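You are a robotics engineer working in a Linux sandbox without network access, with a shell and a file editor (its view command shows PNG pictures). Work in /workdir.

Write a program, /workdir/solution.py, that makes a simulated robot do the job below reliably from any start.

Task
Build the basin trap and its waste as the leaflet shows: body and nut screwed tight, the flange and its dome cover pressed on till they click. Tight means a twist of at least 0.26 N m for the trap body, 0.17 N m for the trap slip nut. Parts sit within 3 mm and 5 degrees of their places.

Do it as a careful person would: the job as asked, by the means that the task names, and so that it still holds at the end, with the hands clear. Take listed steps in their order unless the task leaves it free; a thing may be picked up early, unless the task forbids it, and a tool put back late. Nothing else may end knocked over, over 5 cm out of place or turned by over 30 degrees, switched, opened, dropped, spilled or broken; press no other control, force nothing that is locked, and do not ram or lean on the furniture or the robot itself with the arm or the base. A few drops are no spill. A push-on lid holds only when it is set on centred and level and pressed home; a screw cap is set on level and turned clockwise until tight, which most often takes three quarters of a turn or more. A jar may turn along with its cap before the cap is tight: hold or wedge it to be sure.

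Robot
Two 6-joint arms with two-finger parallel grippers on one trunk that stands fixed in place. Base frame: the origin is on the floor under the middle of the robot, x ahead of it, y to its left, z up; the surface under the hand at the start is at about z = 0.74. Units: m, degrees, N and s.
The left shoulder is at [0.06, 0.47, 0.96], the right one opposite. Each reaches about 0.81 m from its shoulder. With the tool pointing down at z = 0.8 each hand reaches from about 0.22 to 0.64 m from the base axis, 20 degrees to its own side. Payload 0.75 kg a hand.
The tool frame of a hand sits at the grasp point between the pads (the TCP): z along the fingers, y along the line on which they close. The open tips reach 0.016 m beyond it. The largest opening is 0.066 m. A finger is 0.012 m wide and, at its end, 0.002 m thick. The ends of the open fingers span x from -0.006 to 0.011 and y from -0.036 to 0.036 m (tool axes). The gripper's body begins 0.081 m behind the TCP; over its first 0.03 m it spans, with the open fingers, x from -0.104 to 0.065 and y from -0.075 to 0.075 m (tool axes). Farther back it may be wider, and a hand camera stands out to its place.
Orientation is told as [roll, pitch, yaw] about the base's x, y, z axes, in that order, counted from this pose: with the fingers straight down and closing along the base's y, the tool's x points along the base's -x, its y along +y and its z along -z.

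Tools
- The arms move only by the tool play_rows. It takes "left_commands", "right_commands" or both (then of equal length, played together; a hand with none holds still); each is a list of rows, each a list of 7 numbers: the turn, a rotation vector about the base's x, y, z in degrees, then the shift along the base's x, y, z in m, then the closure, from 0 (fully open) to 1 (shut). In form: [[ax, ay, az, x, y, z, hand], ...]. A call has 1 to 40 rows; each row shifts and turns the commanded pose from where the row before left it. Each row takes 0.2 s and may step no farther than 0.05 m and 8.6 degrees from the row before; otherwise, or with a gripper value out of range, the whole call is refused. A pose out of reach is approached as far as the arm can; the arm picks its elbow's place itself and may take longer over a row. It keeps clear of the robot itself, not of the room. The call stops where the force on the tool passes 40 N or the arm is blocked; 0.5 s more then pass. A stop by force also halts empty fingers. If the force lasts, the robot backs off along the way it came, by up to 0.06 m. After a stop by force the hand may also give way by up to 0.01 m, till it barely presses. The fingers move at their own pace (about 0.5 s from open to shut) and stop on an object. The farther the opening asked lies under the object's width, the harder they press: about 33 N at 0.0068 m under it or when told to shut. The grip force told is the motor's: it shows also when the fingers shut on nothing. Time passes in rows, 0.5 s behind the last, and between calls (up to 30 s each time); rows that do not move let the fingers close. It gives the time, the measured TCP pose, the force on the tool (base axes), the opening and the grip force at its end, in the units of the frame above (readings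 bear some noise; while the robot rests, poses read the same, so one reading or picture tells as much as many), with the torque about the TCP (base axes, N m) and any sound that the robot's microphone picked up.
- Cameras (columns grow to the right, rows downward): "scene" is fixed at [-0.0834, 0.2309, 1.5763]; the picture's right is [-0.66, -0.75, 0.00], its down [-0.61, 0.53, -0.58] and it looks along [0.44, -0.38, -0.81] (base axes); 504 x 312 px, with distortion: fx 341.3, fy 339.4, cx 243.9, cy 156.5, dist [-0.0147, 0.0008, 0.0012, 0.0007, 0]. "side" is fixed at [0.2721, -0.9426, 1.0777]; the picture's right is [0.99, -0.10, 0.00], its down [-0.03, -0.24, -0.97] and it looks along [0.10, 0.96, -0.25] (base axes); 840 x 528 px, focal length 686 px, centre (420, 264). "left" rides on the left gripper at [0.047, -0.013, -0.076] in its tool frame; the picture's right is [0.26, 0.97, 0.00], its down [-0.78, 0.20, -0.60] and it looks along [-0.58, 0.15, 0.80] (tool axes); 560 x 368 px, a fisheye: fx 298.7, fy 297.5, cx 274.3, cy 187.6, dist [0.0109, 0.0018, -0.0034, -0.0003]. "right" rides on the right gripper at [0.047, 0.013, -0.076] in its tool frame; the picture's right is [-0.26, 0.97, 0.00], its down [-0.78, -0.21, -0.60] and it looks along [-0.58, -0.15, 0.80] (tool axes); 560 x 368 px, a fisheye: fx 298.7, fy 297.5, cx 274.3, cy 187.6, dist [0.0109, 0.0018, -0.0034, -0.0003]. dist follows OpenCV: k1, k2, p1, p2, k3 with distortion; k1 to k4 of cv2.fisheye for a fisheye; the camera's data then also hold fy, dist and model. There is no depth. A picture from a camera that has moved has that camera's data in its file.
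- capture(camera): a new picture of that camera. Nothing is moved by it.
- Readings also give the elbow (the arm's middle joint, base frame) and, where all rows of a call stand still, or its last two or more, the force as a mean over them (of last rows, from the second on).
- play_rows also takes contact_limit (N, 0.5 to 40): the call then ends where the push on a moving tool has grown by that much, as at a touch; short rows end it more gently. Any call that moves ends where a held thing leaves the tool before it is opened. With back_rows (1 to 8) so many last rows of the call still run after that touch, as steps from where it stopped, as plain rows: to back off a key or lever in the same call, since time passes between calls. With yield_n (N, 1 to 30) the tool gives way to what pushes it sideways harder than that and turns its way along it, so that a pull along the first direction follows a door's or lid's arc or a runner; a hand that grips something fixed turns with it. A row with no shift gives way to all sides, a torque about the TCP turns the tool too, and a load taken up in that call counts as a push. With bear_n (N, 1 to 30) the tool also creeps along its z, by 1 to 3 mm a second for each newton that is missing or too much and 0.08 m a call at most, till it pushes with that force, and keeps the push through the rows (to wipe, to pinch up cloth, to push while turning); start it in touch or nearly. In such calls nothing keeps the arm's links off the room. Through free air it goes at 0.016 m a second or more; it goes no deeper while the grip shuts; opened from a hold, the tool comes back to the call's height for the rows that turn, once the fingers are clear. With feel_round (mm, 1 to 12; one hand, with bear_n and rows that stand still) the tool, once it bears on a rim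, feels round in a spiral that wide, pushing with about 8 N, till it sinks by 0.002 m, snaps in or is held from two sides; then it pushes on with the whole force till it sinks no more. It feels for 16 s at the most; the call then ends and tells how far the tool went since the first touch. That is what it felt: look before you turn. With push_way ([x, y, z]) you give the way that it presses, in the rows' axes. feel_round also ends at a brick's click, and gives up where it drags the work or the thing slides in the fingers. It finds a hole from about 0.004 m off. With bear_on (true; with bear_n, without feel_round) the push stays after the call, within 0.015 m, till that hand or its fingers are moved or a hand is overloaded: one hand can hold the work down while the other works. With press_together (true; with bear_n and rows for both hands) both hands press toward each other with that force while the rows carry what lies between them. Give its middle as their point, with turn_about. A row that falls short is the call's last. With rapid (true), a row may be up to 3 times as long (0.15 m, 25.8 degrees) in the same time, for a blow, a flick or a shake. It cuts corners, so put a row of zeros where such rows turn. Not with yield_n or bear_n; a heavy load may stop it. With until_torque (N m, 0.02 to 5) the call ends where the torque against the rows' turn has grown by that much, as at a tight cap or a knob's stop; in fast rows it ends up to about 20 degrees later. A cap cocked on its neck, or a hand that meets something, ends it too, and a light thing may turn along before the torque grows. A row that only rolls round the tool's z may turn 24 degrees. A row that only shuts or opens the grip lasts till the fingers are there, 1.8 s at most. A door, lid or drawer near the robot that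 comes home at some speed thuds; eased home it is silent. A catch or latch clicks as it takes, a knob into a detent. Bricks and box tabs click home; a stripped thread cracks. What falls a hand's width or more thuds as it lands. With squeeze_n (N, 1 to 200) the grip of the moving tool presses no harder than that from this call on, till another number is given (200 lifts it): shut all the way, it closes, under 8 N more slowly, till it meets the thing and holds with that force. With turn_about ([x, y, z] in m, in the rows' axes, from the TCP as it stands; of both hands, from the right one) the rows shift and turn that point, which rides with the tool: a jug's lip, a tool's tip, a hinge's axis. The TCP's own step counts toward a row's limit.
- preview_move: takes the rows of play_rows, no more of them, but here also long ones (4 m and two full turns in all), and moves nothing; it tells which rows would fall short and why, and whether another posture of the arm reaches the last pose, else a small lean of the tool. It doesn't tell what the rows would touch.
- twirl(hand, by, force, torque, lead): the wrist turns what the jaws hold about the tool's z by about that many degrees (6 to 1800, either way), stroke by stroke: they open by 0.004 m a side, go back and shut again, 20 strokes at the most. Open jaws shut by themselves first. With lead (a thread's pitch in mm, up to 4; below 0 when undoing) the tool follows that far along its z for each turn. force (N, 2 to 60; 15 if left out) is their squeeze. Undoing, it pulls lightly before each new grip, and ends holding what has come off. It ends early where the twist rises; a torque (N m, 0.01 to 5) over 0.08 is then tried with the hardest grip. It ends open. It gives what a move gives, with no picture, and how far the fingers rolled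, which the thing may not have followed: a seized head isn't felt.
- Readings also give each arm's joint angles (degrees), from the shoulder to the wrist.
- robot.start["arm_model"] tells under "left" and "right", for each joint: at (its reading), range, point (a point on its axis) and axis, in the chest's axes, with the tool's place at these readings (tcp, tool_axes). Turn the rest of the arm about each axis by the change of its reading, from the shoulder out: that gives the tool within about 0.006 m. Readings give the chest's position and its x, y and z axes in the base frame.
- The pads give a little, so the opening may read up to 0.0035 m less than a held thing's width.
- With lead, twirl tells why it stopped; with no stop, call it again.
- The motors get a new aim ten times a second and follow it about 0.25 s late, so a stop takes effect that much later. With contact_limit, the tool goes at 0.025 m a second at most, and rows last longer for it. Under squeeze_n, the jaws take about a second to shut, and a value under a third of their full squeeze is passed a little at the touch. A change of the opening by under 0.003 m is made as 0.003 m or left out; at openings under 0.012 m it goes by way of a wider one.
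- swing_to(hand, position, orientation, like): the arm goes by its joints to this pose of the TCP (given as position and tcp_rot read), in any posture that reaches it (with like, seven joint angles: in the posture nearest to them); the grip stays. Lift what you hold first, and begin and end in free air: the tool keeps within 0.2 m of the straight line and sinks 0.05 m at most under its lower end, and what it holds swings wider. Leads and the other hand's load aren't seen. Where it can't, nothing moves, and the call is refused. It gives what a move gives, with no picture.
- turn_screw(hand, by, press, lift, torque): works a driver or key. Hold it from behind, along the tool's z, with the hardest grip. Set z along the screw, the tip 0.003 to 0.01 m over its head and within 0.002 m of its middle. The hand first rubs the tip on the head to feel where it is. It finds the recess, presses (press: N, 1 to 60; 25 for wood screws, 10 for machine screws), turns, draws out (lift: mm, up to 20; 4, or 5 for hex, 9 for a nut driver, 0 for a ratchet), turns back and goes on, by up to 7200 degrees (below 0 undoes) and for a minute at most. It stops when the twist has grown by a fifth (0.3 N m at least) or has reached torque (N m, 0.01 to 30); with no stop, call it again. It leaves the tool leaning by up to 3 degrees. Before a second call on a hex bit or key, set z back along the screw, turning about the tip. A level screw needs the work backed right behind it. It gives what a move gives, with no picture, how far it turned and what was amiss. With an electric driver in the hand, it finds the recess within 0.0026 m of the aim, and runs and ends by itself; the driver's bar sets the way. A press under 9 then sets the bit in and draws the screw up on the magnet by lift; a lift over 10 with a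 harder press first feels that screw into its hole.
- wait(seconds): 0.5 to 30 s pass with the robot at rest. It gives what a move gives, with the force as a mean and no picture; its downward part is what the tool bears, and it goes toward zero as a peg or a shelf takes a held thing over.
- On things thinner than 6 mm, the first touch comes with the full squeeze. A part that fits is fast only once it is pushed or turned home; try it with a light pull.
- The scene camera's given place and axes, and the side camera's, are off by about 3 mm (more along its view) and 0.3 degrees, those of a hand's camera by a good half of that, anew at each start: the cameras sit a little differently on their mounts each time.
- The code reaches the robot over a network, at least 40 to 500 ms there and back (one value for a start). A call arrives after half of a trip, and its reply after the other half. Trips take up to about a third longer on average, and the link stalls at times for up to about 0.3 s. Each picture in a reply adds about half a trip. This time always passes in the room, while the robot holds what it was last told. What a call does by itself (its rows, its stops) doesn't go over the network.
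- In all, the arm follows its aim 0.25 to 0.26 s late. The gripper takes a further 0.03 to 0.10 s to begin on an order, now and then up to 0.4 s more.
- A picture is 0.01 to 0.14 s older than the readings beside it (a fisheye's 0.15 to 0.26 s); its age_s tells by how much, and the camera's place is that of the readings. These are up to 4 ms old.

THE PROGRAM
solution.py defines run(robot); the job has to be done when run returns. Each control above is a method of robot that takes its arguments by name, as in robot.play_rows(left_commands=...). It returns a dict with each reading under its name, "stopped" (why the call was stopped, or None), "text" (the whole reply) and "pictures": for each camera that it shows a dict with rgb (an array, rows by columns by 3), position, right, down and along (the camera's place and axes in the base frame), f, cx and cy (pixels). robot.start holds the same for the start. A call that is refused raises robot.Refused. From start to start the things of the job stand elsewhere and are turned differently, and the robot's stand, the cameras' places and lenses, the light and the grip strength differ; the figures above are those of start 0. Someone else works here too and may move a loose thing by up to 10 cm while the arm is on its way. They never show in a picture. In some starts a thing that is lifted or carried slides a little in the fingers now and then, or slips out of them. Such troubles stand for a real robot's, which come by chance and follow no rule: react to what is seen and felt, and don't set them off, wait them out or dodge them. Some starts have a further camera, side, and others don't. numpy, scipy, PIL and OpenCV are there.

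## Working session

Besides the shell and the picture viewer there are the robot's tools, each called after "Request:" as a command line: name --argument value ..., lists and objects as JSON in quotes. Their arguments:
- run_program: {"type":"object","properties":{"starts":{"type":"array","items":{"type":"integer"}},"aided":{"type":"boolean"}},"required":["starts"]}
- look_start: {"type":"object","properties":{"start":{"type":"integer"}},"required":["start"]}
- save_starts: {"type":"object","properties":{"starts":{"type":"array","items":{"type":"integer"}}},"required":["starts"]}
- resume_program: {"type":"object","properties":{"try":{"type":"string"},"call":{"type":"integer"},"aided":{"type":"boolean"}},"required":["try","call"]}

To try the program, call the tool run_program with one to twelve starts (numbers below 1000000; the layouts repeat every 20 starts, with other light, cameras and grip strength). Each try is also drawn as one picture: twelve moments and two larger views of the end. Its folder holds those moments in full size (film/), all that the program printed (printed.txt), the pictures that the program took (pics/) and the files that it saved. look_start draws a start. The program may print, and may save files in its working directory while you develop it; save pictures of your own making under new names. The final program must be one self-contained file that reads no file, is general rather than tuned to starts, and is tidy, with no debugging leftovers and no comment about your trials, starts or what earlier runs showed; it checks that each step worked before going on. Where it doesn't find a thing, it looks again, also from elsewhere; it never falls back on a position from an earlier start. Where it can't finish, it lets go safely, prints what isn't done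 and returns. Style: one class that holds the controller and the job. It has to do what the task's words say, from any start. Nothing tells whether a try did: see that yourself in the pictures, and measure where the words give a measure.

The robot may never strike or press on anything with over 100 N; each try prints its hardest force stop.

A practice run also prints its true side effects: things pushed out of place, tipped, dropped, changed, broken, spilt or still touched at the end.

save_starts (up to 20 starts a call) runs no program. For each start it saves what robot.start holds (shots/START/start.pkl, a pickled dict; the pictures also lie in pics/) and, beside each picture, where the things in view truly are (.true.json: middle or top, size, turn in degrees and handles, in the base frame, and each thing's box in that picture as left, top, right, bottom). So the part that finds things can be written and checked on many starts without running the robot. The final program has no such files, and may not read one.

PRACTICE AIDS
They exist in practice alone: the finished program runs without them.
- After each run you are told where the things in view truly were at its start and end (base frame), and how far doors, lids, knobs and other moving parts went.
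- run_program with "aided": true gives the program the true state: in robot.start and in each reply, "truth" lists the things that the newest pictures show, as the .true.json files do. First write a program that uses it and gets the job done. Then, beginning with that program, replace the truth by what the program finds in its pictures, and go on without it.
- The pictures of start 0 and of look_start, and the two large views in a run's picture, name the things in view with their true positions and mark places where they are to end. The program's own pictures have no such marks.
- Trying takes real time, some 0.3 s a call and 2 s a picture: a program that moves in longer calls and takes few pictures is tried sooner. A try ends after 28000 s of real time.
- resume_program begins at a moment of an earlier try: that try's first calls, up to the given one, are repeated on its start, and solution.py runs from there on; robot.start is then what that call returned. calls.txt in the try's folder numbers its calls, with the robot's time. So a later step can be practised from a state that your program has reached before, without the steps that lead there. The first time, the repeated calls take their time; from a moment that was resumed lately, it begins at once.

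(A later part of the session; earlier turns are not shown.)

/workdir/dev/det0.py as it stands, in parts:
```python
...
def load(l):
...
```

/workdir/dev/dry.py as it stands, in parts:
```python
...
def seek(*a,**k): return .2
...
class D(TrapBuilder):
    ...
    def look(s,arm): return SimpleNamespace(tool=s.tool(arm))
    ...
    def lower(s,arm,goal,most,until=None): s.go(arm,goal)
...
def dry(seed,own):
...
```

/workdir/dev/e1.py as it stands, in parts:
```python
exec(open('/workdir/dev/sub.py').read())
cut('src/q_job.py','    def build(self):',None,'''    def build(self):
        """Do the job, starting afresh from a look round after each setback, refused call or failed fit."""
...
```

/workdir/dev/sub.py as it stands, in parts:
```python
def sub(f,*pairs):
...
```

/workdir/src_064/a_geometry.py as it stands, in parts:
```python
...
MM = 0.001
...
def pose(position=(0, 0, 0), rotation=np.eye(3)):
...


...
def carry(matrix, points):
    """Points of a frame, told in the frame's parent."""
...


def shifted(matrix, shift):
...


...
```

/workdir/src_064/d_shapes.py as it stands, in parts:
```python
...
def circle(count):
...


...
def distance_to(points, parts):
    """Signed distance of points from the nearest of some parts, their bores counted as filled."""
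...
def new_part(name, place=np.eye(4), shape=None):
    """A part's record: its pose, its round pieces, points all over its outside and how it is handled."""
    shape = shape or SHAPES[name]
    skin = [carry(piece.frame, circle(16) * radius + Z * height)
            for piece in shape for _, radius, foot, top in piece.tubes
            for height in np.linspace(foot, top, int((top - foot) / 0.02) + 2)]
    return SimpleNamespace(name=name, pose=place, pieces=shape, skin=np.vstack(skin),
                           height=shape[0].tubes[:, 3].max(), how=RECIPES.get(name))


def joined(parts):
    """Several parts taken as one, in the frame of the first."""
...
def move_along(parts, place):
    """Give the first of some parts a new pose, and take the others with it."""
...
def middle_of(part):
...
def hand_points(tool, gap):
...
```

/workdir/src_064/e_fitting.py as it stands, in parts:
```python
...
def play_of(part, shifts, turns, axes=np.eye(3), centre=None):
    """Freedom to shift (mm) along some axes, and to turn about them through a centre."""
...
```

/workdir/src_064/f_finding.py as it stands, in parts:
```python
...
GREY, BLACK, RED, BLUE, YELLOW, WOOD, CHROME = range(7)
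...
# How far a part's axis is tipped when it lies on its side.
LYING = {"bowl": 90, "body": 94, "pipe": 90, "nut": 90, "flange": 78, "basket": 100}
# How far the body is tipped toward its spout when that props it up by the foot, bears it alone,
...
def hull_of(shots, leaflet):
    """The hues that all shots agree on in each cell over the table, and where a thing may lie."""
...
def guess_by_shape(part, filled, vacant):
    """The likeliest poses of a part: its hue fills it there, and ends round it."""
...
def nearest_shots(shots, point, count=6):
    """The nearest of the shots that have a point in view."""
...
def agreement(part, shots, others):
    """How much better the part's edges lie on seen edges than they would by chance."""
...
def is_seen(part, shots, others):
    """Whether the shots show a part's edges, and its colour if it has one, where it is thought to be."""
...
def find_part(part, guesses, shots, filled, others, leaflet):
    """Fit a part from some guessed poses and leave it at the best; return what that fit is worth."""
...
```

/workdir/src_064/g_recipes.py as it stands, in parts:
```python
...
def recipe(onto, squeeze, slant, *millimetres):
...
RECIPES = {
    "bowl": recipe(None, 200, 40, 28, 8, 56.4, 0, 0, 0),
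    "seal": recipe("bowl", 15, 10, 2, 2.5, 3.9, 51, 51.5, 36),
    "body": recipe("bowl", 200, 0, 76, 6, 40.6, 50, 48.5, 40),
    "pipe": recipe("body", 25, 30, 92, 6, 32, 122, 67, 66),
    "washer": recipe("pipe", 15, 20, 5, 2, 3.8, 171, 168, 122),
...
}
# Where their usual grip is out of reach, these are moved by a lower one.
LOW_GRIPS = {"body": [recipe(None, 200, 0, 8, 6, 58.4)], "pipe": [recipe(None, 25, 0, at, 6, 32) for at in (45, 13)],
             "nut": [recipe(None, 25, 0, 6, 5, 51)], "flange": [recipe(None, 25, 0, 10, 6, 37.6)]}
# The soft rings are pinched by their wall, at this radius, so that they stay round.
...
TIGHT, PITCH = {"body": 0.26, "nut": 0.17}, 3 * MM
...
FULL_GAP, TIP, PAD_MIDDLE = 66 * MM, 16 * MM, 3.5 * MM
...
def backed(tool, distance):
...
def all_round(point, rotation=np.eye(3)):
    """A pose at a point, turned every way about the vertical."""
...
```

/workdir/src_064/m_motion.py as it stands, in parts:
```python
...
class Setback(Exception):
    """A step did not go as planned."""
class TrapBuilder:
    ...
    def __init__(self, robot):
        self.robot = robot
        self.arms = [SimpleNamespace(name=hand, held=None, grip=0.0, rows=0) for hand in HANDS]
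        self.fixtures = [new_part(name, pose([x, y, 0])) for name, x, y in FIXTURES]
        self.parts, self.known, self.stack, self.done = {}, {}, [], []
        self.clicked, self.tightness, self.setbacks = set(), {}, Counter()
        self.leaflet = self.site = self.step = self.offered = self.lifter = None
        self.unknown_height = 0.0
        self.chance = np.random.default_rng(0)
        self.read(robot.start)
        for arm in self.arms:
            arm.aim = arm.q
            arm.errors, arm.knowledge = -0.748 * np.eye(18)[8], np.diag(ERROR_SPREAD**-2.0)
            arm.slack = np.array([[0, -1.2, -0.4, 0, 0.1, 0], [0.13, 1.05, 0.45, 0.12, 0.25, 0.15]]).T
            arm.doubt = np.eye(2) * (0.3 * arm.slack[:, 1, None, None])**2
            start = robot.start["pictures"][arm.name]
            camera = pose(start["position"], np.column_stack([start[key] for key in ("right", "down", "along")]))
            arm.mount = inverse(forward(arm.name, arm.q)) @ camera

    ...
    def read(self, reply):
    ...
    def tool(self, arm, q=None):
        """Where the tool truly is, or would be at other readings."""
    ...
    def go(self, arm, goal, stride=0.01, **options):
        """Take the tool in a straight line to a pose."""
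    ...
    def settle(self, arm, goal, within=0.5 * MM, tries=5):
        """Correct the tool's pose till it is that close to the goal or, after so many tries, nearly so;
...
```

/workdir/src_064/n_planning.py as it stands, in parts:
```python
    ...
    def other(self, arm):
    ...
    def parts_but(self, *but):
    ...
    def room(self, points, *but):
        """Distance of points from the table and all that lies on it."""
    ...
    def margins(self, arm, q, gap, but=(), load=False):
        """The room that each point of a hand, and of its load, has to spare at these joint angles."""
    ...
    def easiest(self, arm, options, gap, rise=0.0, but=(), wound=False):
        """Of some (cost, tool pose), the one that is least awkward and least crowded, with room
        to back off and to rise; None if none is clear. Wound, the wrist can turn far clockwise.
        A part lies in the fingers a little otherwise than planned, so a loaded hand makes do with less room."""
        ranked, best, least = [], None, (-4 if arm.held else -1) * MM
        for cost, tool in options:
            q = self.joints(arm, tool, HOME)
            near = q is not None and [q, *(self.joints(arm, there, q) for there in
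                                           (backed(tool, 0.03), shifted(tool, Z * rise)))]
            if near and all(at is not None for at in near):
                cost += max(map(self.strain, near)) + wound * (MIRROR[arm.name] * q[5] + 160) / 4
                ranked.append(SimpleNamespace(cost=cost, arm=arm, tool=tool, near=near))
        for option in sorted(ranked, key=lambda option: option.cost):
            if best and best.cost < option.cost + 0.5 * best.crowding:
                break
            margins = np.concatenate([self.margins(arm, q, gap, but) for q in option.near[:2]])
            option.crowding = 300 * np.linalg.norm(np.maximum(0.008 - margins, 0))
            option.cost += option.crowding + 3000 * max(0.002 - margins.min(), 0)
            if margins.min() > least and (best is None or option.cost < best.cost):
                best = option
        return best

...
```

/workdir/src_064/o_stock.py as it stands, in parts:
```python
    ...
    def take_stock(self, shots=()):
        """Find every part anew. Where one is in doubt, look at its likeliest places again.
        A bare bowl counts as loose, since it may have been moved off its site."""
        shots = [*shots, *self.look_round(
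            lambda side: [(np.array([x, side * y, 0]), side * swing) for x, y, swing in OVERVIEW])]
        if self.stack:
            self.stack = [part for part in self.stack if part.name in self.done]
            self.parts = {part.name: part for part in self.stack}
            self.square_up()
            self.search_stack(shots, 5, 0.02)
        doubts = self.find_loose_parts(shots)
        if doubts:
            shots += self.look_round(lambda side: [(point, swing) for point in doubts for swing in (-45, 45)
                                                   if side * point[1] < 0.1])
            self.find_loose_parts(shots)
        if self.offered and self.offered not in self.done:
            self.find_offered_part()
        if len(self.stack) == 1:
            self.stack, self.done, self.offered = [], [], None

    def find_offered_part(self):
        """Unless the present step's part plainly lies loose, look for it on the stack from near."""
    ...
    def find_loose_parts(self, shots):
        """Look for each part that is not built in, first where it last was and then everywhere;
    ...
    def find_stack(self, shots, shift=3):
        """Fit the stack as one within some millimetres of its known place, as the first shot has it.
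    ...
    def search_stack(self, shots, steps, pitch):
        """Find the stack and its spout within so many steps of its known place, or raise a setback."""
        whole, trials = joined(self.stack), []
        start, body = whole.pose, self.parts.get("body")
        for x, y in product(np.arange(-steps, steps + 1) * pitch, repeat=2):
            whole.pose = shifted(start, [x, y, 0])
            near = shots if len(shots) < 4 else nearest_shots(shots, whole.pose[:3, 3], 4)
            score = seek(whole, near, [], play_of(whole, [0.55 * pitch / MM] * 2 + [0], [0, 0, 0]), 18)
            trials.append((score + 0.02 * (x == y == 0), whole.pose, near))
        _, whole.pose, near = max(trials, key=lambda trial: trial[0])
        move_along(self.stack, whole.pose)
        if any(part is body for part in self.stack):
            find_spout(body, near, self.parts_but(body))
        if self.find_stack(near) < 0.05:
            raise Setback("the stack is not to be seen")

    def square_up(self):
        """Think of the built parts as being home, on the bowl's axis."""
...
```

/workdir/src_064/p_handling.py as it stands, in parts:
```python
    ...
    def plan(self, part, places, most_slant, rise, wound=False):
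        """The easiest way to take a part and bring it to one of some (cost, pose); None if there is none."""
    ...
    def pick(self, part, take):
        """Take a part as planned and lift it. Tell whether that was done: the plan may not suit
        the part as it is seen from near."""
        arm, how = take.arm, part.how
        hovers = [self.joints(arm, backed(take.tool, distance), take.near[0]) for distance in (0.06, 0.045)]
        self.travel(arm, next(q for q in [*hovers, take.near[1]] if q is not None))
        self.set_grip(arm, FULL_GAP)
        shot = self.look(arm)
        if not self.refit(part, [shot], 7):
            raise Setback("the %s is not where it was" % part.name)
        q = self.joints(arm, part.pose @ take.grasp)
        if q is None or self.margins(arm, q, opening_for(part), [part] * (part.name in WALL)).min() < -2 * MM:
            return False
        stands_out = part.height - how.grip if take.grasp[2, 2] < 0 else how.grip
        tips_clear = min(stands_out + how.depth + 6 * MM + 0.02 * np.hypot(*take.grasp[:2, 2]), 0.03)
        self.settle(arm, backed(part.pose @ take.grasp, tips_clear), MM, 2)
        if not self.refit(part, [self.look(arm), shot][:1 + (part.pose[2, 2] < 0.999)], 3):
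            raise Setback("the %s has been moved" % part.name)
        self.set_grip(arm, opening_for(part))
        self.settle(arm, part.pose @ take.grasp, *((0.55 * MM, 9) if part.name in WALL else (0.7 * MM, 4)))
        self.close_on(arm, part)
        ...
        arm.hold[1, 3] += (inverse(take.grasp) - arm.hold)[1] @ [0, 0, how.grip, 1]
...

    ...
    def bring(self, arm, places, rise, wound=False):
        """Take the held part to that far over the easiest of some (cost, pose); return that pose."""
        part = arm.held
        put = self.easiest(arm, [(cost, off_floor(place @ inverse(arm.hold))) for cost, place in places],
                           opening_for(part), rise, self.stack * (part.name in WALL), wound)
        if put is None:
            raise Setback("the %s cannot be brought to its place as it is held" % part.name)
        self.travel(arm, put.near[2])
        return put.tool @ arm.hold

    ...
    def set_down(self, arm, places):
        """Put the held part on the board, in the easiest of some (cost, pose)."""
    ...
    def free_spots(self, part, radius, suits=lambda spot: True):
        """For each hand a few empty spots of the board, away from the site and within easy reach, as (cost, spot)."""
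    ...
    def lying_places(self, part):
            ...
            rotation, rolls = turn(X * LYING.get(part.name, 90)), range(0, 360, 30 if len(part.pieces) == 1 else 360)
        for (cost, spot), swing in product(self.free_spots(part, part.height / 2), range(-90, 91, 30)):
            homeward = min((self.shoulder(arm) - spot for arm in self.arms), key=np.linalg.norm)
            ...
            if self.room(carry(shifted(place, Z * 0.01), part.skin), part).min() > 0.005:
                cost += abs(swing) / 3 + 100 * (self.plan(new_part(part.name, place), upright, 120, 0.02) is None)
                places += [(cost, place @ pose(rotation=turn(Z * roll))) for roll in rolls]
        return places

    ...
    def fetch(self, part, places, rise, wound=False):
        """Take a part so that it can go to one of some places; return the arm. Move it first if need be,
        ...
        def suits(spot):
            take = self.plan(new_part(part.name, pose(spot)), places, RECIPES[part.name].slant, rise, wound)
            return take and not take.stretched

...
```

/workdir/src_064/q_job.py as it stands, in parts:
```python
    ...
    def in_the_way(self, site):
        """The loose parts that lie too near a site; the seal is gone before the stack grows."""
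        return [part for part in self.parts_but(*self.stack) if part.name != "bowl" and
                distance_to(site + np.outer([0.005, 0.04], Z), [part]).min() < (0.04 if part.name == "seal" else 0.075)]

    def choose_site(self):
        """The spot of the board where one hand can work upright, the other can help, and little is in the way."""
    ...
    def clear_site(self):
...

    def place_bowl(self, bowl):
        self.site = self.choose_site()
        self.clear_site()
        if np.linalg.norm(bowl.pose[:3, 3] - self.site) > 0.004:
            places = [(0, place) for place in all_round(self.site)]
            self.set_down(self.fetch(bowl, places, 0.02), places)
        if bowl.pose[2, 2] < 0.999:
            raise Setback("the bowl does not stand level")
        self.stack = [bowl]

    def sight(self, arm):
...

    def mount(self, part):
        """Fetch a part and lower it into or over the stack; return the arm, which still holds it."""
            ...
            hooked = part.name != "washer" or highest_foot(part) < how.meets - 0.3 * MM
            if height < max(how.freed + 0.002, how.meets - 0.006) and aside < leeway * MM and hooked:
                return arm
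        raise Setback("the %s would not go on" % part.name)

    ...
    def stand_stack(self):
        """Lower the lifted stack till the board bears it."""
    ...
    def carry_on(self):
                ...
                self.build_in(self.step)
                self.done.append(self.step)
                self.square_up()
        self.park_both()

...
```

```bash
cd /workdir && cat src/e_fitting.py; grep -n -A22 "^FINGER" src/*.py | cut -d- -f3- | head -60; cat dev/harness.py
```

```text
# ------------------------------------------------------------------ fitting shapes to pictures

def prepare(shot, *other_hand):
    """Add to a shot the mask of the pixels that no finger covers, and the slopes of its colours."""
    fingers = finger_mask(shot, shot.tool, shot.gap)
    fingers |= (shot.image.max(-1) < 75) & (cv2.dilate(fingers, np.ones((17, 17))) > 0)
    if other_hand:
        fingers |= finger_mask(shot, *other_hand)
    shot.free = 1 - cv2.dilate(fingers, np.ones((7, 7)))
    shot.free[:2] = shot.free[-2:] = shot.free[:, :2] = shot.free[:, -2:] = 0
    shot.slopes = [cv2.Sobel(shot.image, -1, *order) * shot.free[..., None] / 8 for order in ((1, 0), (0, 1))]


def trace(part, shots, others, reach, spacing):
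    """Edge strength across each visible edge point of a part, in half pixels up to the reach,
    and the pixels by which the point moves across for a nudge of the part."""
    strengths, motions = [np.zeros((0, 4 * reach + 1))], [np.zeros((0, 6))]
    for shot in shots:
        eye = shot.camera[:3, 3]
        points, ways = edges_of(part, eye, spacing * np.linalg.norm(eye - part.pose[:3, 3]) / shot.lens.focus[0])
        shown = (sample(shot.free, project(shot, points[None]))[0] > 0) & ~hidden(points, eye, [part, *others])
        if shown.sum() < 8:
            continue
        points, ways = points[shown], ways[shown]
        pixels = project(shot, points)
        moved = (project(shot, points + 1e-4 * np.eye(3)[:, None]) - pixels) / 1e-4
        along = unit(np.einsum("nk,knp->np", ways, moved))
        across = along[:, ::-1] * [-1, 1]
        motion = np.sum(moved * across, -1).T
        motions.append(np.c_[motion, np.radians(np.cross(points - part.pose[:3, 3], motion))])
        probes = pixels[:, None] + np.arange(-reach, reach + 0.1, 0.5)[:, None] * across[:, None]
        by_x, by_y = (sample(slope, probes) for slope in shot.slopes)
        rise, stray = (np.linalg.norm(by_x * way[:, :1, None] + by_y * way[:, 1:, None], axis=-1)
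                       for way in (across, along))
        strengths.append(np.maximum(rise - stray, 0))
    return np.vstack(strengths), np.vstack(motions)


def seek(part, shots, others, freedom, reach):
    """Try nudges within the freedom (a matrix of ranges) and take the one that lies on most edges."""
    strength, motion = trace(part, shots, others, reach, 7)
    if len(strength) < 12:
        return -1.0
    worth = (strength / (strength + 8)).astype(np.float32)
    worth -= cv2.blur(worth, (21, 1))
    worth[:, [0, -1]] = 0
    rng, best = np.random.default_rng(0), np.zeros(freedom.shape[1])
    for scale, count in ((1, 900), (0.3, 300), (0.1, 200)):
        tries = best + scale * rng.uniform(-1, 1, (count, len(best))) * (np.arange(count) > 0)[:, None]
        at = np.clip(np.rint(2 * (reach + tries @ (motion @ freedom).T)), 0, 4 * reach).astype(int)
        scores = worth[np.arange(len(worth)), at].sum(1) / (len(worth) + 30) - 0.01 * np.mean(tries**2, 1)
        best = tries[scores.argmax()]
    part.pose = nudged(part.pose, freedom @ best)
    return scores.max()


def misses(part, shot, others, tolerance):
    """Pixels from a part's edges to the nearest seen ones, the weight of each, and its slopes."""
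    strength, motion = trace(part, [shot], others, 4, 3)
    offsets = np.arange(-4, 4.1, 0.5)
    crest = (strength >= np.roll(strength, 1, 1)) & (strength >= np.roll(strength, -1, 1))
    choice = np.argmax(crest * strength / (strength + 15) * np.exp(-(offsets / tolerance)**2 / 4), 1)
    at, rise = peak(np.where(abs(np.arange(len(offsets)) - choice[:, None]) <= 1, strength, 0))
    miss = at / 2 - 4
    return miss, 0.5 * rise**2 / (rise**2 + 100) / (1 + (miss / tolerance)**2)**2, motion


def polish(fits, shots, others, drift=0.0):
    """Draw the edges of some parts, given as (part, freedom), onto the nearest seen ones.
    The cameras after the first may be out of place by the drift."""
    parts = [part for part, _ in fits]
    starts, cameras = [part.pose for part in parts], [shot.camera for shot in shots]
    sizes = [freedom.shape[1] for _, freedom in fits] + [3] * len(shots)
    slots = np.split(np.arange(sum(sizes)), np.cumsum(sizes)[:-1])
    drifts, amount = drift * np.sign(np.arange(len(shots))), np.zeros(sum(sizes))
    for tolerance in (1.5, 1.0, 0.7, 0.6):
        normal, pull = 4 * np.eye(len(amount)), -4 * amount
        for ((part, freedom), own), (shot, spread, shared) in product(
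                zip(fits, slots), zip(shots, drifts, slots[len(fits):])):
            miss, weight, motion = misses(part, shot, [*parts, *others], tolerance)
            slope = np.zeros((len(miss), len(amount)))
            slope[:, own], slope[:, shared] = motion @ freedom, -spread * motion[:, :3]
            normal += slope.T * weight @ slope
            pull += slope.T * weight @ miss
        amount += np.linalg.solve(normal, pull)
        for (part, freedom), start, own in zip(fits, starts, slots):
            part.pose = nudged(start, freedom @ amount[own])
        for shot, camera, spread, shared in zip(shots, cameras, drifts, slots[len(fits):]):
            shot.camera = shifted(camera, spread * amount[shared])


def play_of(part, shifts, turns, axes=np.eye(3), centre=None):
    """Freedom to shift (mm) along some axes, and to turn about them through a centre."""
    lever = part.pose[:3, 3] - (middle_of(part) if centre is None else centre)
    columns = np.r_[np.c_[axes, np.radians(np.cross(axes.T, lever)).T], np.c_[0 * axes, axes]]
    ranges = np.r_[np.array(shifts) * MM, turns]
    return (columns * ranges)[:, ranges > 0]
1.0])
WRIST_TO_TOOL = np.array([[0.0, 0, 1], [0, 1, 0], [-1, 0, 0]])


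def forearm_axes(hand, q):
    return turn(Z * MIRROR[hand] * q[0]) @ turn(Y * (q[1] + q[2] - 90))


def elbow_at(hand, q):
    return SHOULDER[hand] + turn(Z * MIRROR[hand] * q[0]) @ turn(Y * q[1]) @ UPPER_ARM


def forward(hand, q):
    """Tool pose at the joint angles q."""
    side, forearm = MIRROR[hand], forearm_axes(hand, q)
    wrist = forearm @ turn(X * side * q[3]) @ turn(Y * q[4]) @ turn(X * side * q[5])
    position = elbow_at(hand, q) + forearm[:, 0] * FOREARM + wrist[:, 0] * HAND_LENGTH
    return pose(position, wrist @ WRIST_TO_TOOL)


def backward(hand, tool, near):
    """Joint angles for a tool pose, with the wrist nearest to that of near; None if too far."""
    side, upper = MIRROR[hand], np.linalg.norm(UPPER_ARM)

8, 12, 1, 11), (-20, -17, 16, 2.5, 22), (-35, -23, 19, 3.5, 27),
                   (-45, -27, 25, 4, 29), (-52, -27, 26, 4.5, 29), (-72, -21, 17, 5, 28)]) * MM
# Its rail, motor, wrist and two cameras, as boxes between two corners.
HOUSING = np.array([[(-26, -77, -98), (18, 77, -72)], [(-42, -22, -135), (12, 22, -84)],
                    [(-42, -28, -215), (25, 28, -135)], [(-118, -32, -139), (-58, 32, -95)],
                    [(16, -24, -92), (65, 24, -70)]]) * MM


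def finger_cuts(gap, side):
    """Corners of the cuts through one finger."""
    return np.stack([np.column_stack([FINGER[:, x], side * (gap / 2 + FINGER[:, y]), FINGER[:, 0]])
                     for x, y in ((1, 3), (2, 3), (2, 4), (1, 4))], 1)


def finger_mask(shot, tool, gap):
    """The pixels of a shot that a hand's fingers cover."""
    mask = np.zeros(shot.image.shape[:2], np.uint8)
    for side in (-1, 1):
        cuts = finger_cuts(gap, side)
        cuts = np.linspace(cuts, np.roll(cuts, 1, 1), 6).swapaxes(0, 1).reshape(len(cuts), -1, 3)
        pixels = project(shot, carry(tool, cuts)).astype(np.int32)
        for pair in zip(pixels, pixels[1:]):
            cv2.fillConvexPoly(mask, cv2.convexHull(np.vstack(pair)), 1)


# ================================================================== dev harness (never in the final file)
import resource, pickle, time, base64, zlib, traceback
np.set_printoptions(precision=2, suppress=True, linewidth=220)
KEYS = {'bowl': 'bowl', 'seal': 'seal', 'pipe': 'pipe', 'washer': 'washer', 'slip ring': 'ring', 'basket': 'basket', 'body': 'body',
        'nut': 'nut', 'flange': 'flange', 'dome': 'dome', 'teal work board': 'board', 'leaflet': 'leaflet'}
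LOG = []
TRUTH = {}
def note_truth(r):
    for t in r.get('truth') or []:
        for k, n in KEYS.items():
            if k in t['name'] and (n != 'leaflet') == ('leaflet' not in t['name']): TRUTH[n] = t
class Spy:
    def __init__(s, robot, n=0):
        s._r = robot; s.start = robot.start; s.n = n; note_truth(robot.start)
        LOG.append(('start', {}, {}, n))
    def __getattr__(s, name):
        f = getattr(s._r, name)
        if name == 'Refused': return f
        def call(**kw):
            r = f(**kw); s.n += 1; note_truth(r)
            LOG.append((name, kw, {k: v for k, v in r.items() if k not in ('pictures', 'truth') and (k != 'text' or name != 'capture')}, s.n))
            if name == 'capture': s.png = cv2.imencode('.png', r['pictures'][kw['camera']]['rgb'])[1]
            else:
                snd = [l for l in r.get('text', '').split('\n') if any(w in l.lower() for w in ('sound', 'click', 'thud', 'heard', 'crack'))]
                if snd: print('   [%d] SOUND' % s.n, snd)
            return r
        return call
def board_frame():
    b = TRUTH['board']; return pose([*b['centre'][:2], 0.748], turn(Z * (b['yaw'] + 90)))
def true_at(n): return carry(inverse(board_frame()), TRUTH[n]['centre'])
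def tell(*names):
    for n in names:
        t = TRUTH.get(n)
        if t: print('     truth', n, true_at(n) * 1e3, 'yaw', t['yaw'], 'tilt', t['tilt'], 'z', (np.array(t['foot_top_z']) - .748) * 1e3)
SHOTS = []
RECENT = []
def keep(shot, tag='', png=None):
    shot.slim = dict(hand=shot.hand, q=shot.q, gap=shot.gap, lens=shot.lens, image=png, tag=tag, truth=dict(TRUTH)); SHOTS.append(shot.slim)
    RECENT.append(shot); sync(); del RECENT[:-14]
    if len(SHOTS) > 14: del RECENT[:-2]
    return shot
def sync():
    for sh in RECENT: sh.slim.update(tool=sh.tool, camera=sh.camera, balance=getattr(sh, 'balance', None))
def dump():
    sync(); pickle.dump(SHOTS, open('shots.pkl', 'wb')); pickle.dump(LOG, open('log.pkl', 'wb'))
def checkpoint(b, name):
    pickle.dump((b.robot.n, {k: v for k, v in vars(b).items() if k not in ('robot', 'reply')}, dict(TRUTH)), open('ck_%s.pkl' % name, 'wb'))
    print('checkpoint', name, 'call', b.robot.n)
def builder(robot, cls=None):
    cls = cls or TrapBuilder
    if CHECKPOINT is None: return cls(Spy(robot))
    n, state, truth = pickle.loads(zlib.decompress(base64.b85decode(CHECKPOINT)))
    TRUTH.update(truth); b = cls.__new__(cls); vars(b).update(offered=None, lifter=None, tightness={}); vars(b).update(state); b.setbacks = Counter(); vars(b).setdefault('known', dict(b.parts)); b.robot = Spy(robot, n); [vars(p).update(how=RECIPES.get(p.name)) for p in b.parts.values()]; [vars(a).setdefault('rows', 0) for a in b.arms]
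    if 'left_position' in robot.start: b.read(robot.start)
    if vars(b).pop('rehome', 0):
        print('home off', [(a.q - HOME).round() for a in b.arms]); [b.swing(a, HOME) for a in b.arms]
    return b
def run(robot):
    t = time.process_time()
    try: experiment(robot)
    except (Exception, KeyboardInterrupt): print(traceback.format_exc()[-1500:]); print(' ' * 1900); print(traceback.format_exc()[-100:])
    dump(); print('cpu', round(time.process_time() - t, 1), 'MB', resource.getrusage(resource.RUSAGE_SELF).ru_maxrss // 1024, 'calls', len(LOG), 'pictures', sum(l[0] == 'capture' for l in LOG))
```

```bash
cd /workdir && cat dev/sub.py; cat > /tmp/ed.py <<'E'
exec(open('/workdir/dev/sub.py').read())
sub('src/d_shapes.py',
('''    skin = [carry(piece.frame, circle(16) * radius + Z * height)
            for piece in shape for _, radius, foot, top in piece.tubes
            for height in np.linspace(foot, top, int((top - foot) / 0.02) + 2)]
    return SimpleNamespace(name=name, pose=place, pieces=shape, skin=np.vstack(skin),
                           height=shape[0].tubes[:, 3].max(), how=RECIPES.get(name))
''','''    skin = np.vstack([carry(piece.frame, circle(16) * radius + Z * height)
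                      for piece in shape for _, radius, foot, top in piece.tubes
                      for height in np.linspace(foot, top, int((top - foot) / 0.02) + 2)])
    return SimpleNamespace(name=name, pose=place, pieces=shape, skin=skin, height=skin[:, 2].max(),
                           how=RECIPES.get(name, STACK_GRIP))
'''))
sub('src/f_finding.py',
('"flange": 78, "basket": 100}','"flange": 78, "basket": 100, "stack": 92}'))
sub('src/g_recipes.py',
('''# Where their usual grip is out of reach''','''# A stack that has fallen over is taken by the body's collar, where it is about balanced.
STACK_GRIP = recipe(None, 200, 120, 50, 8, 58.4)
# Where their usual grip is out of reach'''),
('''"flange": [recipe(None, 25, 0, 10, 6, 37.6)]}''','''"flange": [recipe(None, 25, 0, 10, 6, 37.6)],
             "stack": [recipe(None, 200, 0, 26, 8, 56.4)]}'''))
sub('src/n_planning.py',
('''np.concatenate([self.margins(arm, q, gap, but) for q in option.near[:2]])''',
 '''np.r_[self.margins(arm, option.near[0], gap, but), self.margins(arm, option.near[1], FULL_GAP, but)]'''),
('''with room
        to back off and to rise;''','''with room
        to back off, open and rise;'''))
sub('src/p_handling.py',
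('''        self.settle(arm, backed(part.pose @ take.grasp, tips_clear), MM, 2)
''','''        if self.room(hand_points(backed(part.pose @ take.grasp, tips_clear), FULL_GAP), part).min() < 5 * MM:
            tips_clear = 0.03
        self.settle(arm, backed(part.pose @ take.grasp, tips_clear), MM, 2)
'''),
('self.free_spots(part, part.height / 2)','self.free_spots(part, min(part.height / 2, 0.055))'),
('''                cost += abs(swing) / 3 + 100 * (self.plan(new_part(part.name, place), upright, 120, 0.02) is None)
''','''                laid = new_part(part.name, place, part.pieces)
                cost += abs(swing) / 3 + 100 * (self.plan(laid, upright, 120, 0.02) is None)
'''),
('''            take = self.plan(new_part(part.name, pose(spot)), places, RECIPES[part.name].slant, rise, wound)
''','''            stood = new_part(part.name, pose(spot), part.pieces)
            take = self.plan(stood, places, stood.how.slant, rise, wound)
'''))
sub('src/o_stock.py',
('''            self.square_up()
            self.search_stack(shots, 5, 0.02)
''','''            self.square_up()
            worth = self.search_stack(shots, 5, 0.02)
            if worth < 0.12 and len(self.stack) > 1:
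                self.rescue_stack(shots, worth)
            if worth < 0.05:
                raise Setback("the stack is not to be seen")
'''),
('''within so many steps of its known place, or raise a setback."""''','''within so many steps of its known place; return the fit's worth."""'''),
('''        if self.find_stack(near) < 0.05:
            raise Setback("the stack is not to be seen")
''','''        return self.find_stack(near)

    def find_strayed_stack(self, shots, least):
        """Look everywhere and in every stance for the stack, with or without the part that was being screwed on.
        If it lies or is far from its site and fits at least so well, return it as a whole and as its parts."""
        hull, vacant = hull_of(shots, self.leaflet)
        for names in [[*self.done, self.step]] * (self.step in TIGHT) + [self.done]:
            parts, grey = [new_part(name, pose(Z * RECIPES[name].seat)) for name in names], hull[..., GREY]
            whole = new_part("stack" if "body" in names else "bowl", shape=joined(parts).pieces)
            find_part(whole, guess_by_shape(whole, grey, vacant), shots, grey, [], self.leaflet)
            move_along(parts, whole.pose)
            near = nearest_shots(shots, middle_of(whole))
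            if agreement(whole, near, []) > least and all(is_seen(part, near, parts) for part in parts[:3:2]):
                strayed = whole.pose[2, 2] < 0.999 or np.linalg.norm(whole.pose[:3, 3] - self.site) > 0.05
                return (whole, parts) if strayed else None
        return None
'''))
sub('src/q_job.py',
('''self.parts_but(*self.stack) if part.name != "bowl" and
''','''self.parts_but(*self.stack) if part.name not in ("bowl", "stack") and
'''),
('''    def place_bowl(self, bowl):
        self.site = self.choose_site()
        self.clear_site()
        if np.linalg.norm(bowl.pose[:3, 3] - self.site) > 0.004:
            places = [(0, place) for place in all_round(self.site)]
            self.set_down(self.fetch(bowl, places, 0.02), places)
        if bowl.pose[2, 2] < 0.999:
            raise Setback("the bowl does not stand level")
        self.stack = [bowl]
''','''    def stand_on_site(self, part):
        self.clear_site()
        if np.linalg.norm(part.pose[:3, 3] - self.site) > 0.004:
            places = [(0, place) for place in all_round(self.site)]
            self.set_down(self.fetch(part, places, 0.02), places)
        if part.pose[2, 2] < 0.999:
            raise Setback("the %s does not stand level" % part.name)

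    def place_bowl(self, bowl):
        self.site = self.choose_site()
        self.stand_on_site(bowl)
        self.stack = [bowl]

    def rescue_stack(self, shots, worth):
        """If the stack shows better fallen or astray than by that worth, put it back like a loose part."""
        stack, found = self.stack, self.find_strayed_stack(shots, max(worth + 0.02, 0.08))
        if found is None:
            return
        try:
            whole, self.stack = found
            self.find_loose_parts(shots)
            self.parts, self.stack = {part.name: part for part in [whole, *self.parts_but(*self.stack)]}, []
            self.stand_on_site(whole)
            del self.parts[whole.name]
        finally:
            move_along(stack, pose(self.site))
            self.stack = stack
            self.parts.update({part.name: part for part in stack})
        raise Setback("the stack had to be stood on its site again")
'''),
('''    def mount(self, part):''','''    def has_caught(self, arm):
        """Raise the body a little and see whether the bowl comes along; if so, stand it down again."""
        low, whole, worths = self.tool(arm), joined(self.stack), []
        self.go(arm, shifted(low, Z * 0.011), free=False)
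        shot, standing = self.look(self.other(arm)), whole.pose
        for whole.pose in (standing, shifted(standing, (self.tool(arm) - low)[:3, 3])):
            worths.append(seek(whole, [shot], [arm.held], play_of(whole, [4, 4, 1], [2, 2, 0]), 16))
        if worths[0] > worths[1]:
            return False
        self.lower(arm, low, 9)
        move_along(self.stack, pose(arm.held.pose[:3, 3] * [1, 1, 0]))
        return True

    def mount(self, part):'''),
('''            if height < max(how.freed + 0.002, how.meets - 0.006) and aside < leeway * MM and hooked:
                return arm
''','''            entered = height < max(how.freed + 0.002, how.meets - 0.006) and aside < leeway * MM
            if entered and hooked or part.name == "body" and self.has_caught(arm):
                return arm
'''),
('''        part = arm.held
        if arm is self.lifter:
            self.stand_stack()
        elif part and arm.gap < 0.25 * part.how.width:
            del self.parts[part.name]
        elif part and not (self.stack and distance_to(part.pose[None, :3, 3], self.stack)[0] < -4 * MM):
''','''        part = arm.held
        if arm is self.lifter:
            self.stand_stack()
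        elif part and arm.gap < 0.25 * part.how.width:
            del self.parts[part.name]
        elif part and distance_to(part.pose[None, :3, 3], self.stack)[0] > (1 if part.name == "body" else -4) * MM:
'''))
E
python /tmp/ed.py && python build.py && python dev/lint.py; grep -n "\.how\b" src/*.py | grep -v "part.how\.\|how = " | head -20; cat dev/dry.py
```

```text
def sub(f,*pairs):
    f='/workdir/'+f; s=open(f).read()
    for a,b in pairs:
        assert s.count(a)==1,(f,a,s.count(a)); s=s.replace(a,b)
    open(f,'w').write(s)
def cut(f,a,b,new):
    f='/workdir/'+f; s=open(f).read(); i=s.index(a); j=s.index(b,i) if b else len(s); open(f,'w').write(s[:i]+new+s[j:])
2163 lines
unused def run
unused def __init__
undefined set()
unknown self. set()
long [1302]
src/o_stock.py:203:        how, trials, others = part.how, [], self.parts_but(part)
src/p_handling.py:156:        usual, upturned = part.how, part.pose[2, 2] < -0.7
src/p_handling.py:159:        for (part.how, most_slant), places_for in product(holds, wishes):
src/p_handling.py:182:            take = self.plan(stood, places, stood.how.slant, rise, wound)
src/q_job.py:91:        how, wound = part.how, part.name == "body"
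src/q_job.py:118:        how, gap = part.how, PUSH_GAP[part.name]
"""planning-only whole job: python dev/dry.py seed0 seed1 [own]"""
exec(open('/workdir/dev/lib.py').read())
import traceback,copy
CK={}
for f in sorted(glob.glob('/workdir/runs/*/ck_01_bowl.pkl')): CK[int(f.split('start')[1].split('/')[0])%20]=f
def seek(*a,**k): return .2
def polish(*a,**k): return .2
class D(TrapBuilder):
    def say(s,*a): s.log.append(' '.join(map(str,a)))
    def sync(s):
        for a in s.arms:
            if a.held: a.held.pose=s.tool(a)@a.hold
    def steer(s,arm,path,free=True,push=None): arm.q=arm.aim=np.array(path[-1]); s.sync()
    def swing(s,arm,q): arm.q=arm.aim=np.array(q); s.sync()
    def play(s,arm,aims,**k): pass
    def ease(s,arm): pass
    def set_grip(s,arm,gap,squeeze=200): arm.gap=gap
    def close_on(s,arm,part): arm.gap=part.how.width
    def look(s,arm): return SimpleNamespace(tool=s.tool(arm))
    def refit(s,part,shots,shift): return True
    def check_hold(s,arm,shot):
        if not getattr(arm,'noisy',None) is arm.source:
            arm.noisy=arm.source; r=s.rng; w=arm.held.name in WALL
            T=s.tool(arm); c=carry(T,Z*TIP); P_=shifted(turned(arm.held.pose,turn(T[:3,:3]@(r.normal(0,1,3)*[1.5 if w else .4,1,.3])),c),r.normal(0,.0005,3))
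            arm.hold=inverse(T)@P_; s.sync()
    def set_down(s,arm,places):
        part=arm.held; TrapBuilder.set_down(s,arm,places)
        if part.pose[2,2]>.99: part.pose=pose(part.pose[:3,3]*[1,1,0],turn(Z*bearing(part.pose[:3,0])))
        else: part.pose=shifted(part.pose,Z*.0015)
        s.say('set',part.name,'%.0f'%angle(part.pose[:3,2],Z),(part.pose[:2,3]*1e3).round())
    def find_stack(s,*a): return .2
    def search_stack(s,*a): pass
    def sight(s,arm): pass
    def dip(s,arm,point,target,depth): s.go(arm,shifted(s.tool(arm),target-Z*depth-carry(s.tool(arm),point)))
    def lower(s,arm,goal,most,until=None): s.go(arm,goal)
    def height_over_seat(s,part,shots):
        s.stack=[p for p in s.stack if p is not part]+[part]; return part.pose[2,3]-part.how.seat
    def inspect(s,arm,part):
        if part.name in('ring','nut') and part.pose[2,3]>part.how.seat+.012: part.pose=pose(s.on_axis(part.how.seat+(.009 if part.name=='nut' else .01)))
        if not s.watch(arm,part.how.seat+part.height): s.say('NOVIEW',part.name)
        return s.height_over_seat(part,0)
    def push_home(s,part,across=None):
        arm=TrapBuilder.push_home(s,part,across); s.pushes=getattr(s,'pushes',0)+1
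        part.pose=pose(s.on_axis(part.how.seat+(.003 if across is None else 0)))
        if across is not None and part.name in CLICKING: s.clicked.add(part.name)
        return arm
    def wind(s,arm,part): return True
    def take_stock(s,*a):
        s.stack=[p for p in s.stack if p.name in s.done]
        if s.offered and s.offered not in s.done and s.stack and distance_to(s.parts[s.offered].pose[None,:3,3],s.stack)[0]<0: s.stack.append(s.parts[s.offered])
        s.look_round(lambda side:[(np.array([x,side*y,0]),side*sw) for x,y,sw in OVERVIEW[:1]])
    def build_in(s,name):
        if name==s.move_at: s.displace()
        s.say(name+':'); TrapBuilder.build_in(s,name)
    def displace(s):
        s.move_at=None; p=s.parts[s.step]; T=p.pose
        for _ in range(50):
            d=s.rng.uniform(.03,.1)*circle(360)[s.rng.integers(360)]; p.pose=shifted(T,d)
            m=middle_of(p); 
            if beyond_board(m)<-.03 and beyond_board(middle_of(P(p.name,T)))<-.03 and fits(s,p): s.say('(moved',p.name,(m*1e3).round(),')'); return
        p.pose=T
def fits(b,p):
    pts=carry(p.pose,p.skin); others=b.parts_but(p)+b.fixtures*(p.name not in('seal','washer','ring'))
    return distance_to(pts,others).min()>.004 and off_leaflet(pts,b.leaflet).min()>.01
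def make(seed,own):
    r=np.random.default_rng(seed); ls=sorted(CK); a=ls[seed%len(ls)]
    b=builder_of(CK[a]); b.__class__=D; b.rng=r; b.log=[]; b.move_at=None; desc='L%d'%a
    for arm in b.arms: arm.q=arm.aim=HOME.copy(); arm.gap=.066; arm.rows=0
    if not own:
        for name in ('bowl','body','pipe','nut','flange','basket','dome'):
            T=b.parts[name].pose
            for _ in range(6):
                o=builder_of(CK[ls[r.integers(len(ls))]]).parts[name]; m=middle_of(o)
                free=beyond_board(m)<-.05
                b.parts[name].pose=turned(o.pose,turn(Z*r.uniform(-180,180)*(free and abs(o.pose[2,2])<.3)),m)
                if fits(b,b.parts[name]): break
            else: b.parts[name].pose=T
        if r.random()<.5: b.move_at=['bowl','body','pipe','nut','flange','basket','dome'][r.integers(7)]
    return b,desc
def dry(seed,own):
    b,desc=make(seed,own); t=time.time(); fails=[]
    for k in range(4):
        try:
            if k: b.free_hands(); b.take_stock()
            b.carry_on(); break
        except Exception as e:
            fails.append('%s: %s %s'%(b.step,e,[f.name for f in traceback.extract_tb(e.__traceback__)][-5:])); b.say('SETBACK')
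    print(seed,desc,'OK' if len(b.done)==10 else 'FAIL','t%d'%(time.time()-t),'reach',b.reaches(b.site[None]).ravel() if b.site is not None else '',' '.join(b.log),*['\n     '+f for f in fails],flush=True)
    return b
if __name__=='__main__' and len(sys.argv)>2 and sys.argv[0].endswith('dry.py'):
    for seed in range(int(sys.argv[1]),int(sys.argv[2])): dry(seed,len(sys.argv)>3)
```

```bash
cd /workdir && cat > /tmp/ed.py <<'E'
exec(open('/workdir/dev/sub.py').read())
sub('src/o_stock.py',
('''        for names in [[*self.done, self.step]] * (self.step in TIGHT) + [self.done]:
''','''        screwing = self.step in TIGHT and self.step == self.offered
        for names in [[*self.done, self.step]] * screwing + [self.done]:
'''))
sub('src/n_planning.py',
('''            margins = np.r_[self.margins(arm, option.near[0], gap, but), self.margins(arm, option.near[1], FULL_GAP, but)]
''','''            margins = np.concatenate([self.margins(arm, *state, but) for state in zip(option.near, (gap, FULL_GAP))])
'''))
E
python /tmp/ed.py && python build.py && python dev/lint.py; cat runs/059_start236/printed.txt; ls runs/059_start236/pics | grep png | sort -n | tail -110 | sed 's/.png//; s/_left/L/; s/_right/R/' | tr '\n' ' '; (OMP_NUM_THREADS=1 python dev/dry.py 0 20 own > /tmp/dry_own.txt 2>&1 &)
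```

```text
2164 lines
unused def run
unused def __init__
undefined set()
unknown self. set()
long []
Setback: the nut is not where it was
Setback: the stack is not where it was
Setback: the stack is not to be seen
Setback: the stack is not where it was
Setback: the stack is not where it was
Setback: the stack is not where it was
Setback: the stack is not where it was
Setback: the stack is not where it was
Setback: the stack is not where it was
Done: bowl, seal, body (0.39 N m), pipe, washer, ring, nut (0.33 N m)
Not done: flange, basket, dome
965L 967L 969L 971L 973L 975L 979R 981R 983R 985R 987R 989R 995R 998R 1005R 1008L 1009R 1010L 1031L 1033L 1035L 1038L 1040L 1042L 1046R 1048R 1050R 1052R 1054R 1056R 1061R 1063R 1070R 1073L 1074R 1075L 1095L 1097L 1099L 1101L 1103L 1105L 1109R 1111R 1113R 1115R 1117R 1119R 1125R 1128R 1134R 1137L 1138R 1139L 1159L 1161L 1163L 1165L 1167L 1169L 1174R 1176R 1178R 1180R 1182R 1184R 1189R 1192R 1198R 1201L 1202R 1203L 1205R 1206L 1228L 1230L 1232L 1234L 1236L 1238L 1242R 1244R 1246R 1248R 1250R 1252R 1257R 1259R 1265R 1269L 1270R 1271L 1292L 1294L 1296L 1298L 1300L 1302L 1306R 1308R 1310R 1312R 1314R 1316R 1321R 1323R 1329R 1334L 1335R 1336L 
```

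View /workdir/runs/059_start236/film.png

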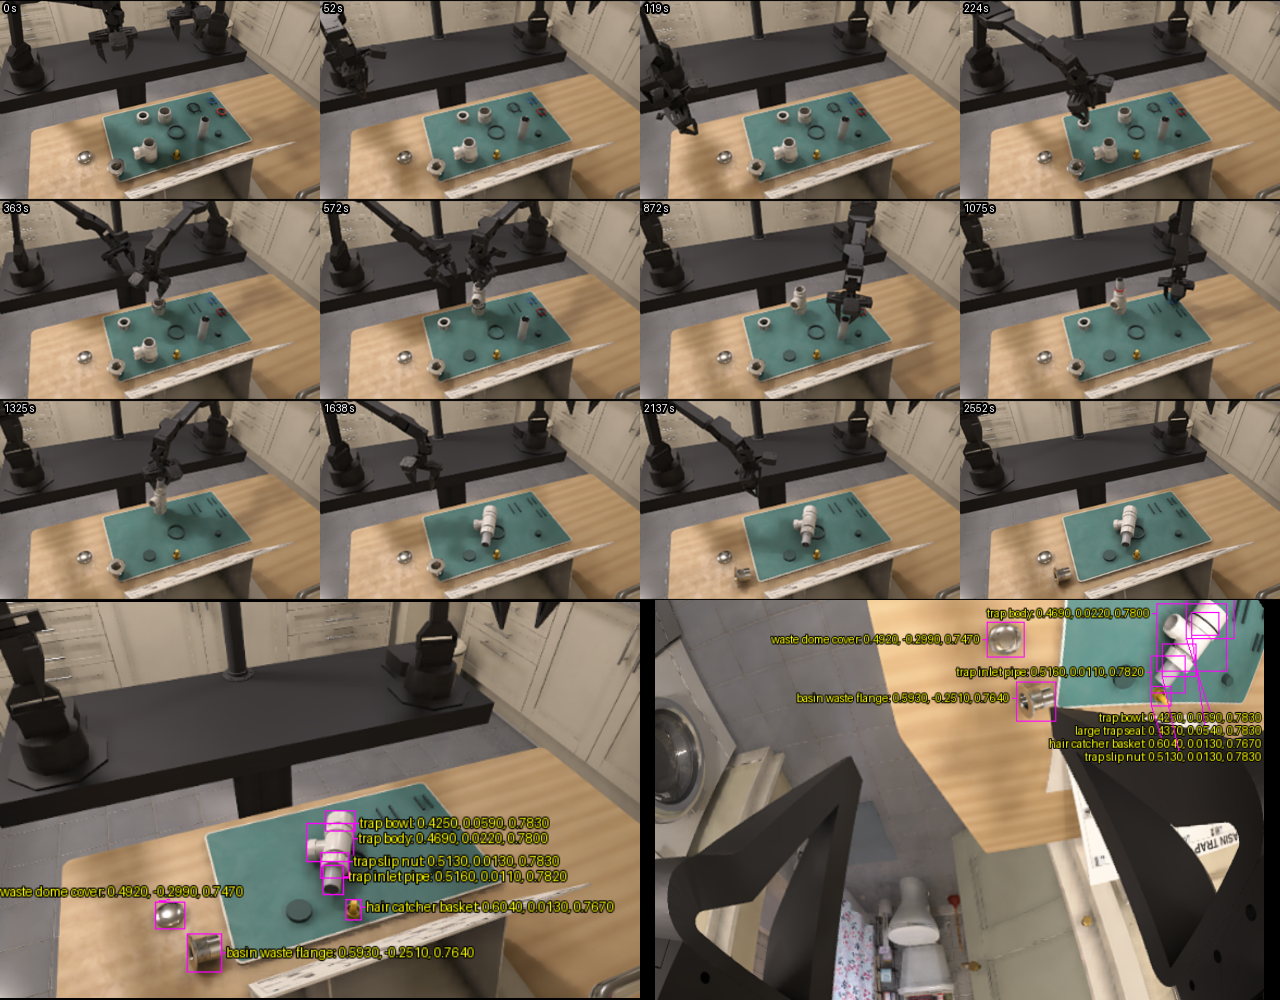

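```bash
cd /workdir && sleep 5; grep -n "offered" src/*.py dev/*.py exp/job.py | cut -c1-170; cat /tmp/dry_own.txt | cut -c1-250
```

```text
src/m_motion.py:29:        self.leaflet = self.site = self.step = self.offered = self.lifter = None
src/o_stock.py:16:        if self.offered and self.offered not in self.done:
src/o_stock.py:17:            how = RECIPES[self.offered]
src/o_stock.py:18:            self.fixtures = fixtures + [new_part(self.offered, pose(self.on_axis(at))) for at in (how.seat, how.meets)]
src/o_stock.py:48:        if self.offered and self.offered not in self.done:
src/o_stock.py:49:            self.find_offered_part()
src/o_stock.py:51:            self.stack, self.done, self.offered = [], [], None
src/o_stock.py:53:    def find_offered_part(self):
src/o_stock.py:77:        for everywhere, name in product((False, True), sorted(SEARCH_ORDER, key=lambda name: name == self.offered)):
src/o_stock.py:81:            last = [self.known[name]] if name in self.known and name != self.offered else []
src/o_stock.py:173:        screwing = self.step in TIGHT and self.step == self.offered
src/q_job.py:95:        self.offered = part.name
src/q_job.py:325:        self.offered = None
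dev/dry.py:50:        if s.offered and s.offered not in s.done and s.stack and distance_to(s.parts[s.offered].pose[None,:3,3],s.stack)[0]<0: s.stack.append(s.parts[s.offe
dev/harness.py:55:    TRUTH.update(truth); b = cls.__new__(cls); vars(b).update(offered=None, lifter=None, tightness={}); vars(b).update(state); b.setbacks = Counter(); v
dev/lib.py:37:    n,state,truth=pickle.load(open(path,'rb')); b=TrapBuilder.__new__(TrapBuilder); vars(b).update(offered=None, lifter=None, tightness={}); vars(b).update(
dev/mkck.py:4:run,start,call,ndone=map(int,A[:4]); offered=A[4]; bx,by,byaw,x,y=map(float,A[5:])
dev/mkck.py:7:b.done=list(RECIPES)[:ndone]; b.step=list(RECIPES)[ndone]; b.offered=None if offered=='-' else offered
dev/smoke.py:2:# find_offered_part on stored shots: part on the stack / part not on the stack
dev/smoke.py:4:    b=builder_of(rundir(38,45)+'/ck_%s.pkl'%ck); b.step=b.offered=step
dev/smoke.py:9:        b=builder_of(rundir(38,45)+'/ck_%s.pkl'%ck); b.step=b.offered=step
dev/smoke.py:12:        b.find_offered_part(); print('  ->',[p.name for p in b.stack],b.parts[step].pose[:3,3]*1e3)
dev/t_ck.py:5:    if 'seal' in ck: b.stack,b.done,b.offered=[],[],None
```

```bash
cd /workdir && pkill -f dev/dry.py; cat /tmp/dry_own.txt | cut -c1-200; cat > /tmp/ed.py <<'E'
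exec(open('/workdir/dev/sub.py').read())
sub('src/m_motion.py',
('self.step = self.offered = self.lifter','self.step = self.lifter'),
('self.clicked, self.tightness, self.setbacks = set(), {}, Counter()','self.offered, self.clicked, self.tightness, self.setbacks = set(), set(), {}, Counter()'))
sub('src/o_stock.py',
('''        if self.offered and self.offered not in self.done:
            how = RECIPES[self.offered]
            self.fixtures = fixtures + [new_part(self.offered, pose''','''        if self.step in self.offered:
            how = RECIPES[self.step]
            self.fixtures = fixtures + [new_part(self.step, pose'''),
('''        if self.offered and self.offered not in self.done:
            self.find_offered_part()''','''        if self.step in self.offered:
            self.find_offered_part()'''),
('self.stack, self.done, self.offered = [], [], None','self.stack, self.done, self.offered = [], [], set()'),
('name == self.offered))','name in self.offered))'),
('name != self.offered else','name not in self.offered else'),
('''        screwing = self.step in TIGHT and self.step == self.offered
''','''        screwing = self.step in TIGHT and self.step in self.offered
'''))
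sub('src/q_job.py',
('self.offered = part.name','self.offered.add(part.name)'),
('        self.offered = None\n','        self.offered.discard(arm.held.name)\n'),
('''                self.done.append(self.step)
''','''                self.done.append(self.step)
                self.offered.discard(self.step)
'''),
('''put it back like a loose part."""''','''put it back like a loose part.
        A fall can shake the pipe out a little, so its step is then done again."""'''),
('''        raise Setback("the stack had to be''','''        if "pipe" in self.done and "flange" not in self.done:
            self.step = "pipe"
            self.done.remove(self.step)
            self.offered.add(self.step)
        raise Setback("the stack had to be'''))
FIX="b.offered = b.offered if isinstance(b.offered, set) else {b.offered} - {None, *b.done}; "
sub('dev/harness.py',('b.setbacks = Counter(); ','b.setbacks = Counter(); '+FIX))
sub('dev/lib.py',('b.setbacks = Counter(); ','b.setbacks = Counter(); '+FIX))
sub('dev/dry.py',("if s.offered and s.offered not in s.done and s.stack and distance_to(s.parts[s.offered].pose[None,:3,3],s.stack)[0]<0: s.stack.append(s.parts[s.offered])","if s.step in s.offered and s.stack and distance_to(s.parts[s.step].pose[None,:3,3],s.stack)[0]<0: s.stack.append(s.parts[s.step])"))
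E
python /tmp/ed.py && python build.py && python dev/lint.py; (OMP_NUM_THREADS=1 python dev/dry.py 0 20 own > /tmp/dry_own.txt 2>&1 &) ; head -c 1500 runs/059_start236/calls.txt | head -3; python - <<'E'
import json,glob
for t in json.load(open(glob.glob('/workdir/shots/236/pics/000_scene.true.json')[0])): print(t if 'board' in str(t) else '',end='')
E
ls runs/059_start236/pics | grep png | sort -n | tail -170 | head -62 | sed 's/.png//; s/_left/L/; s/_right/R/' | tr '\n' ' '
```

```text
0 L0 OK t36 reach [0.53 0.51] bowl: set nut 0 [ -52. -144.] set bowl 0 [-112.   60.] seal: NOVIEW seal body: pipe: washer: ring: nut: flange: basket: dome:
2170 lines
unused def run
unused def __init__
undefined set()
unknown self. set()
long []
1 1.6 s swing_to
2 3.2 s swing_to
3 8.2 s play_rows
573R 576L 577R 587L 588R 592L 593R 599L 600R 605L 607R 614L 616L 627L 630R 631L 632R 634L 635R 640L 641R 646L 648R 655R 659R 668R 671L 672R 673L 676R 677L 696R 697L 702R 704L 709L 730L 749L 770L 780R 887L 891R 899R 902R 908R 911L 912R 913L 934L 936L 938L 940L 942L 944L 948R 950R 952R 954R 957R 959R 965L 967L 
```

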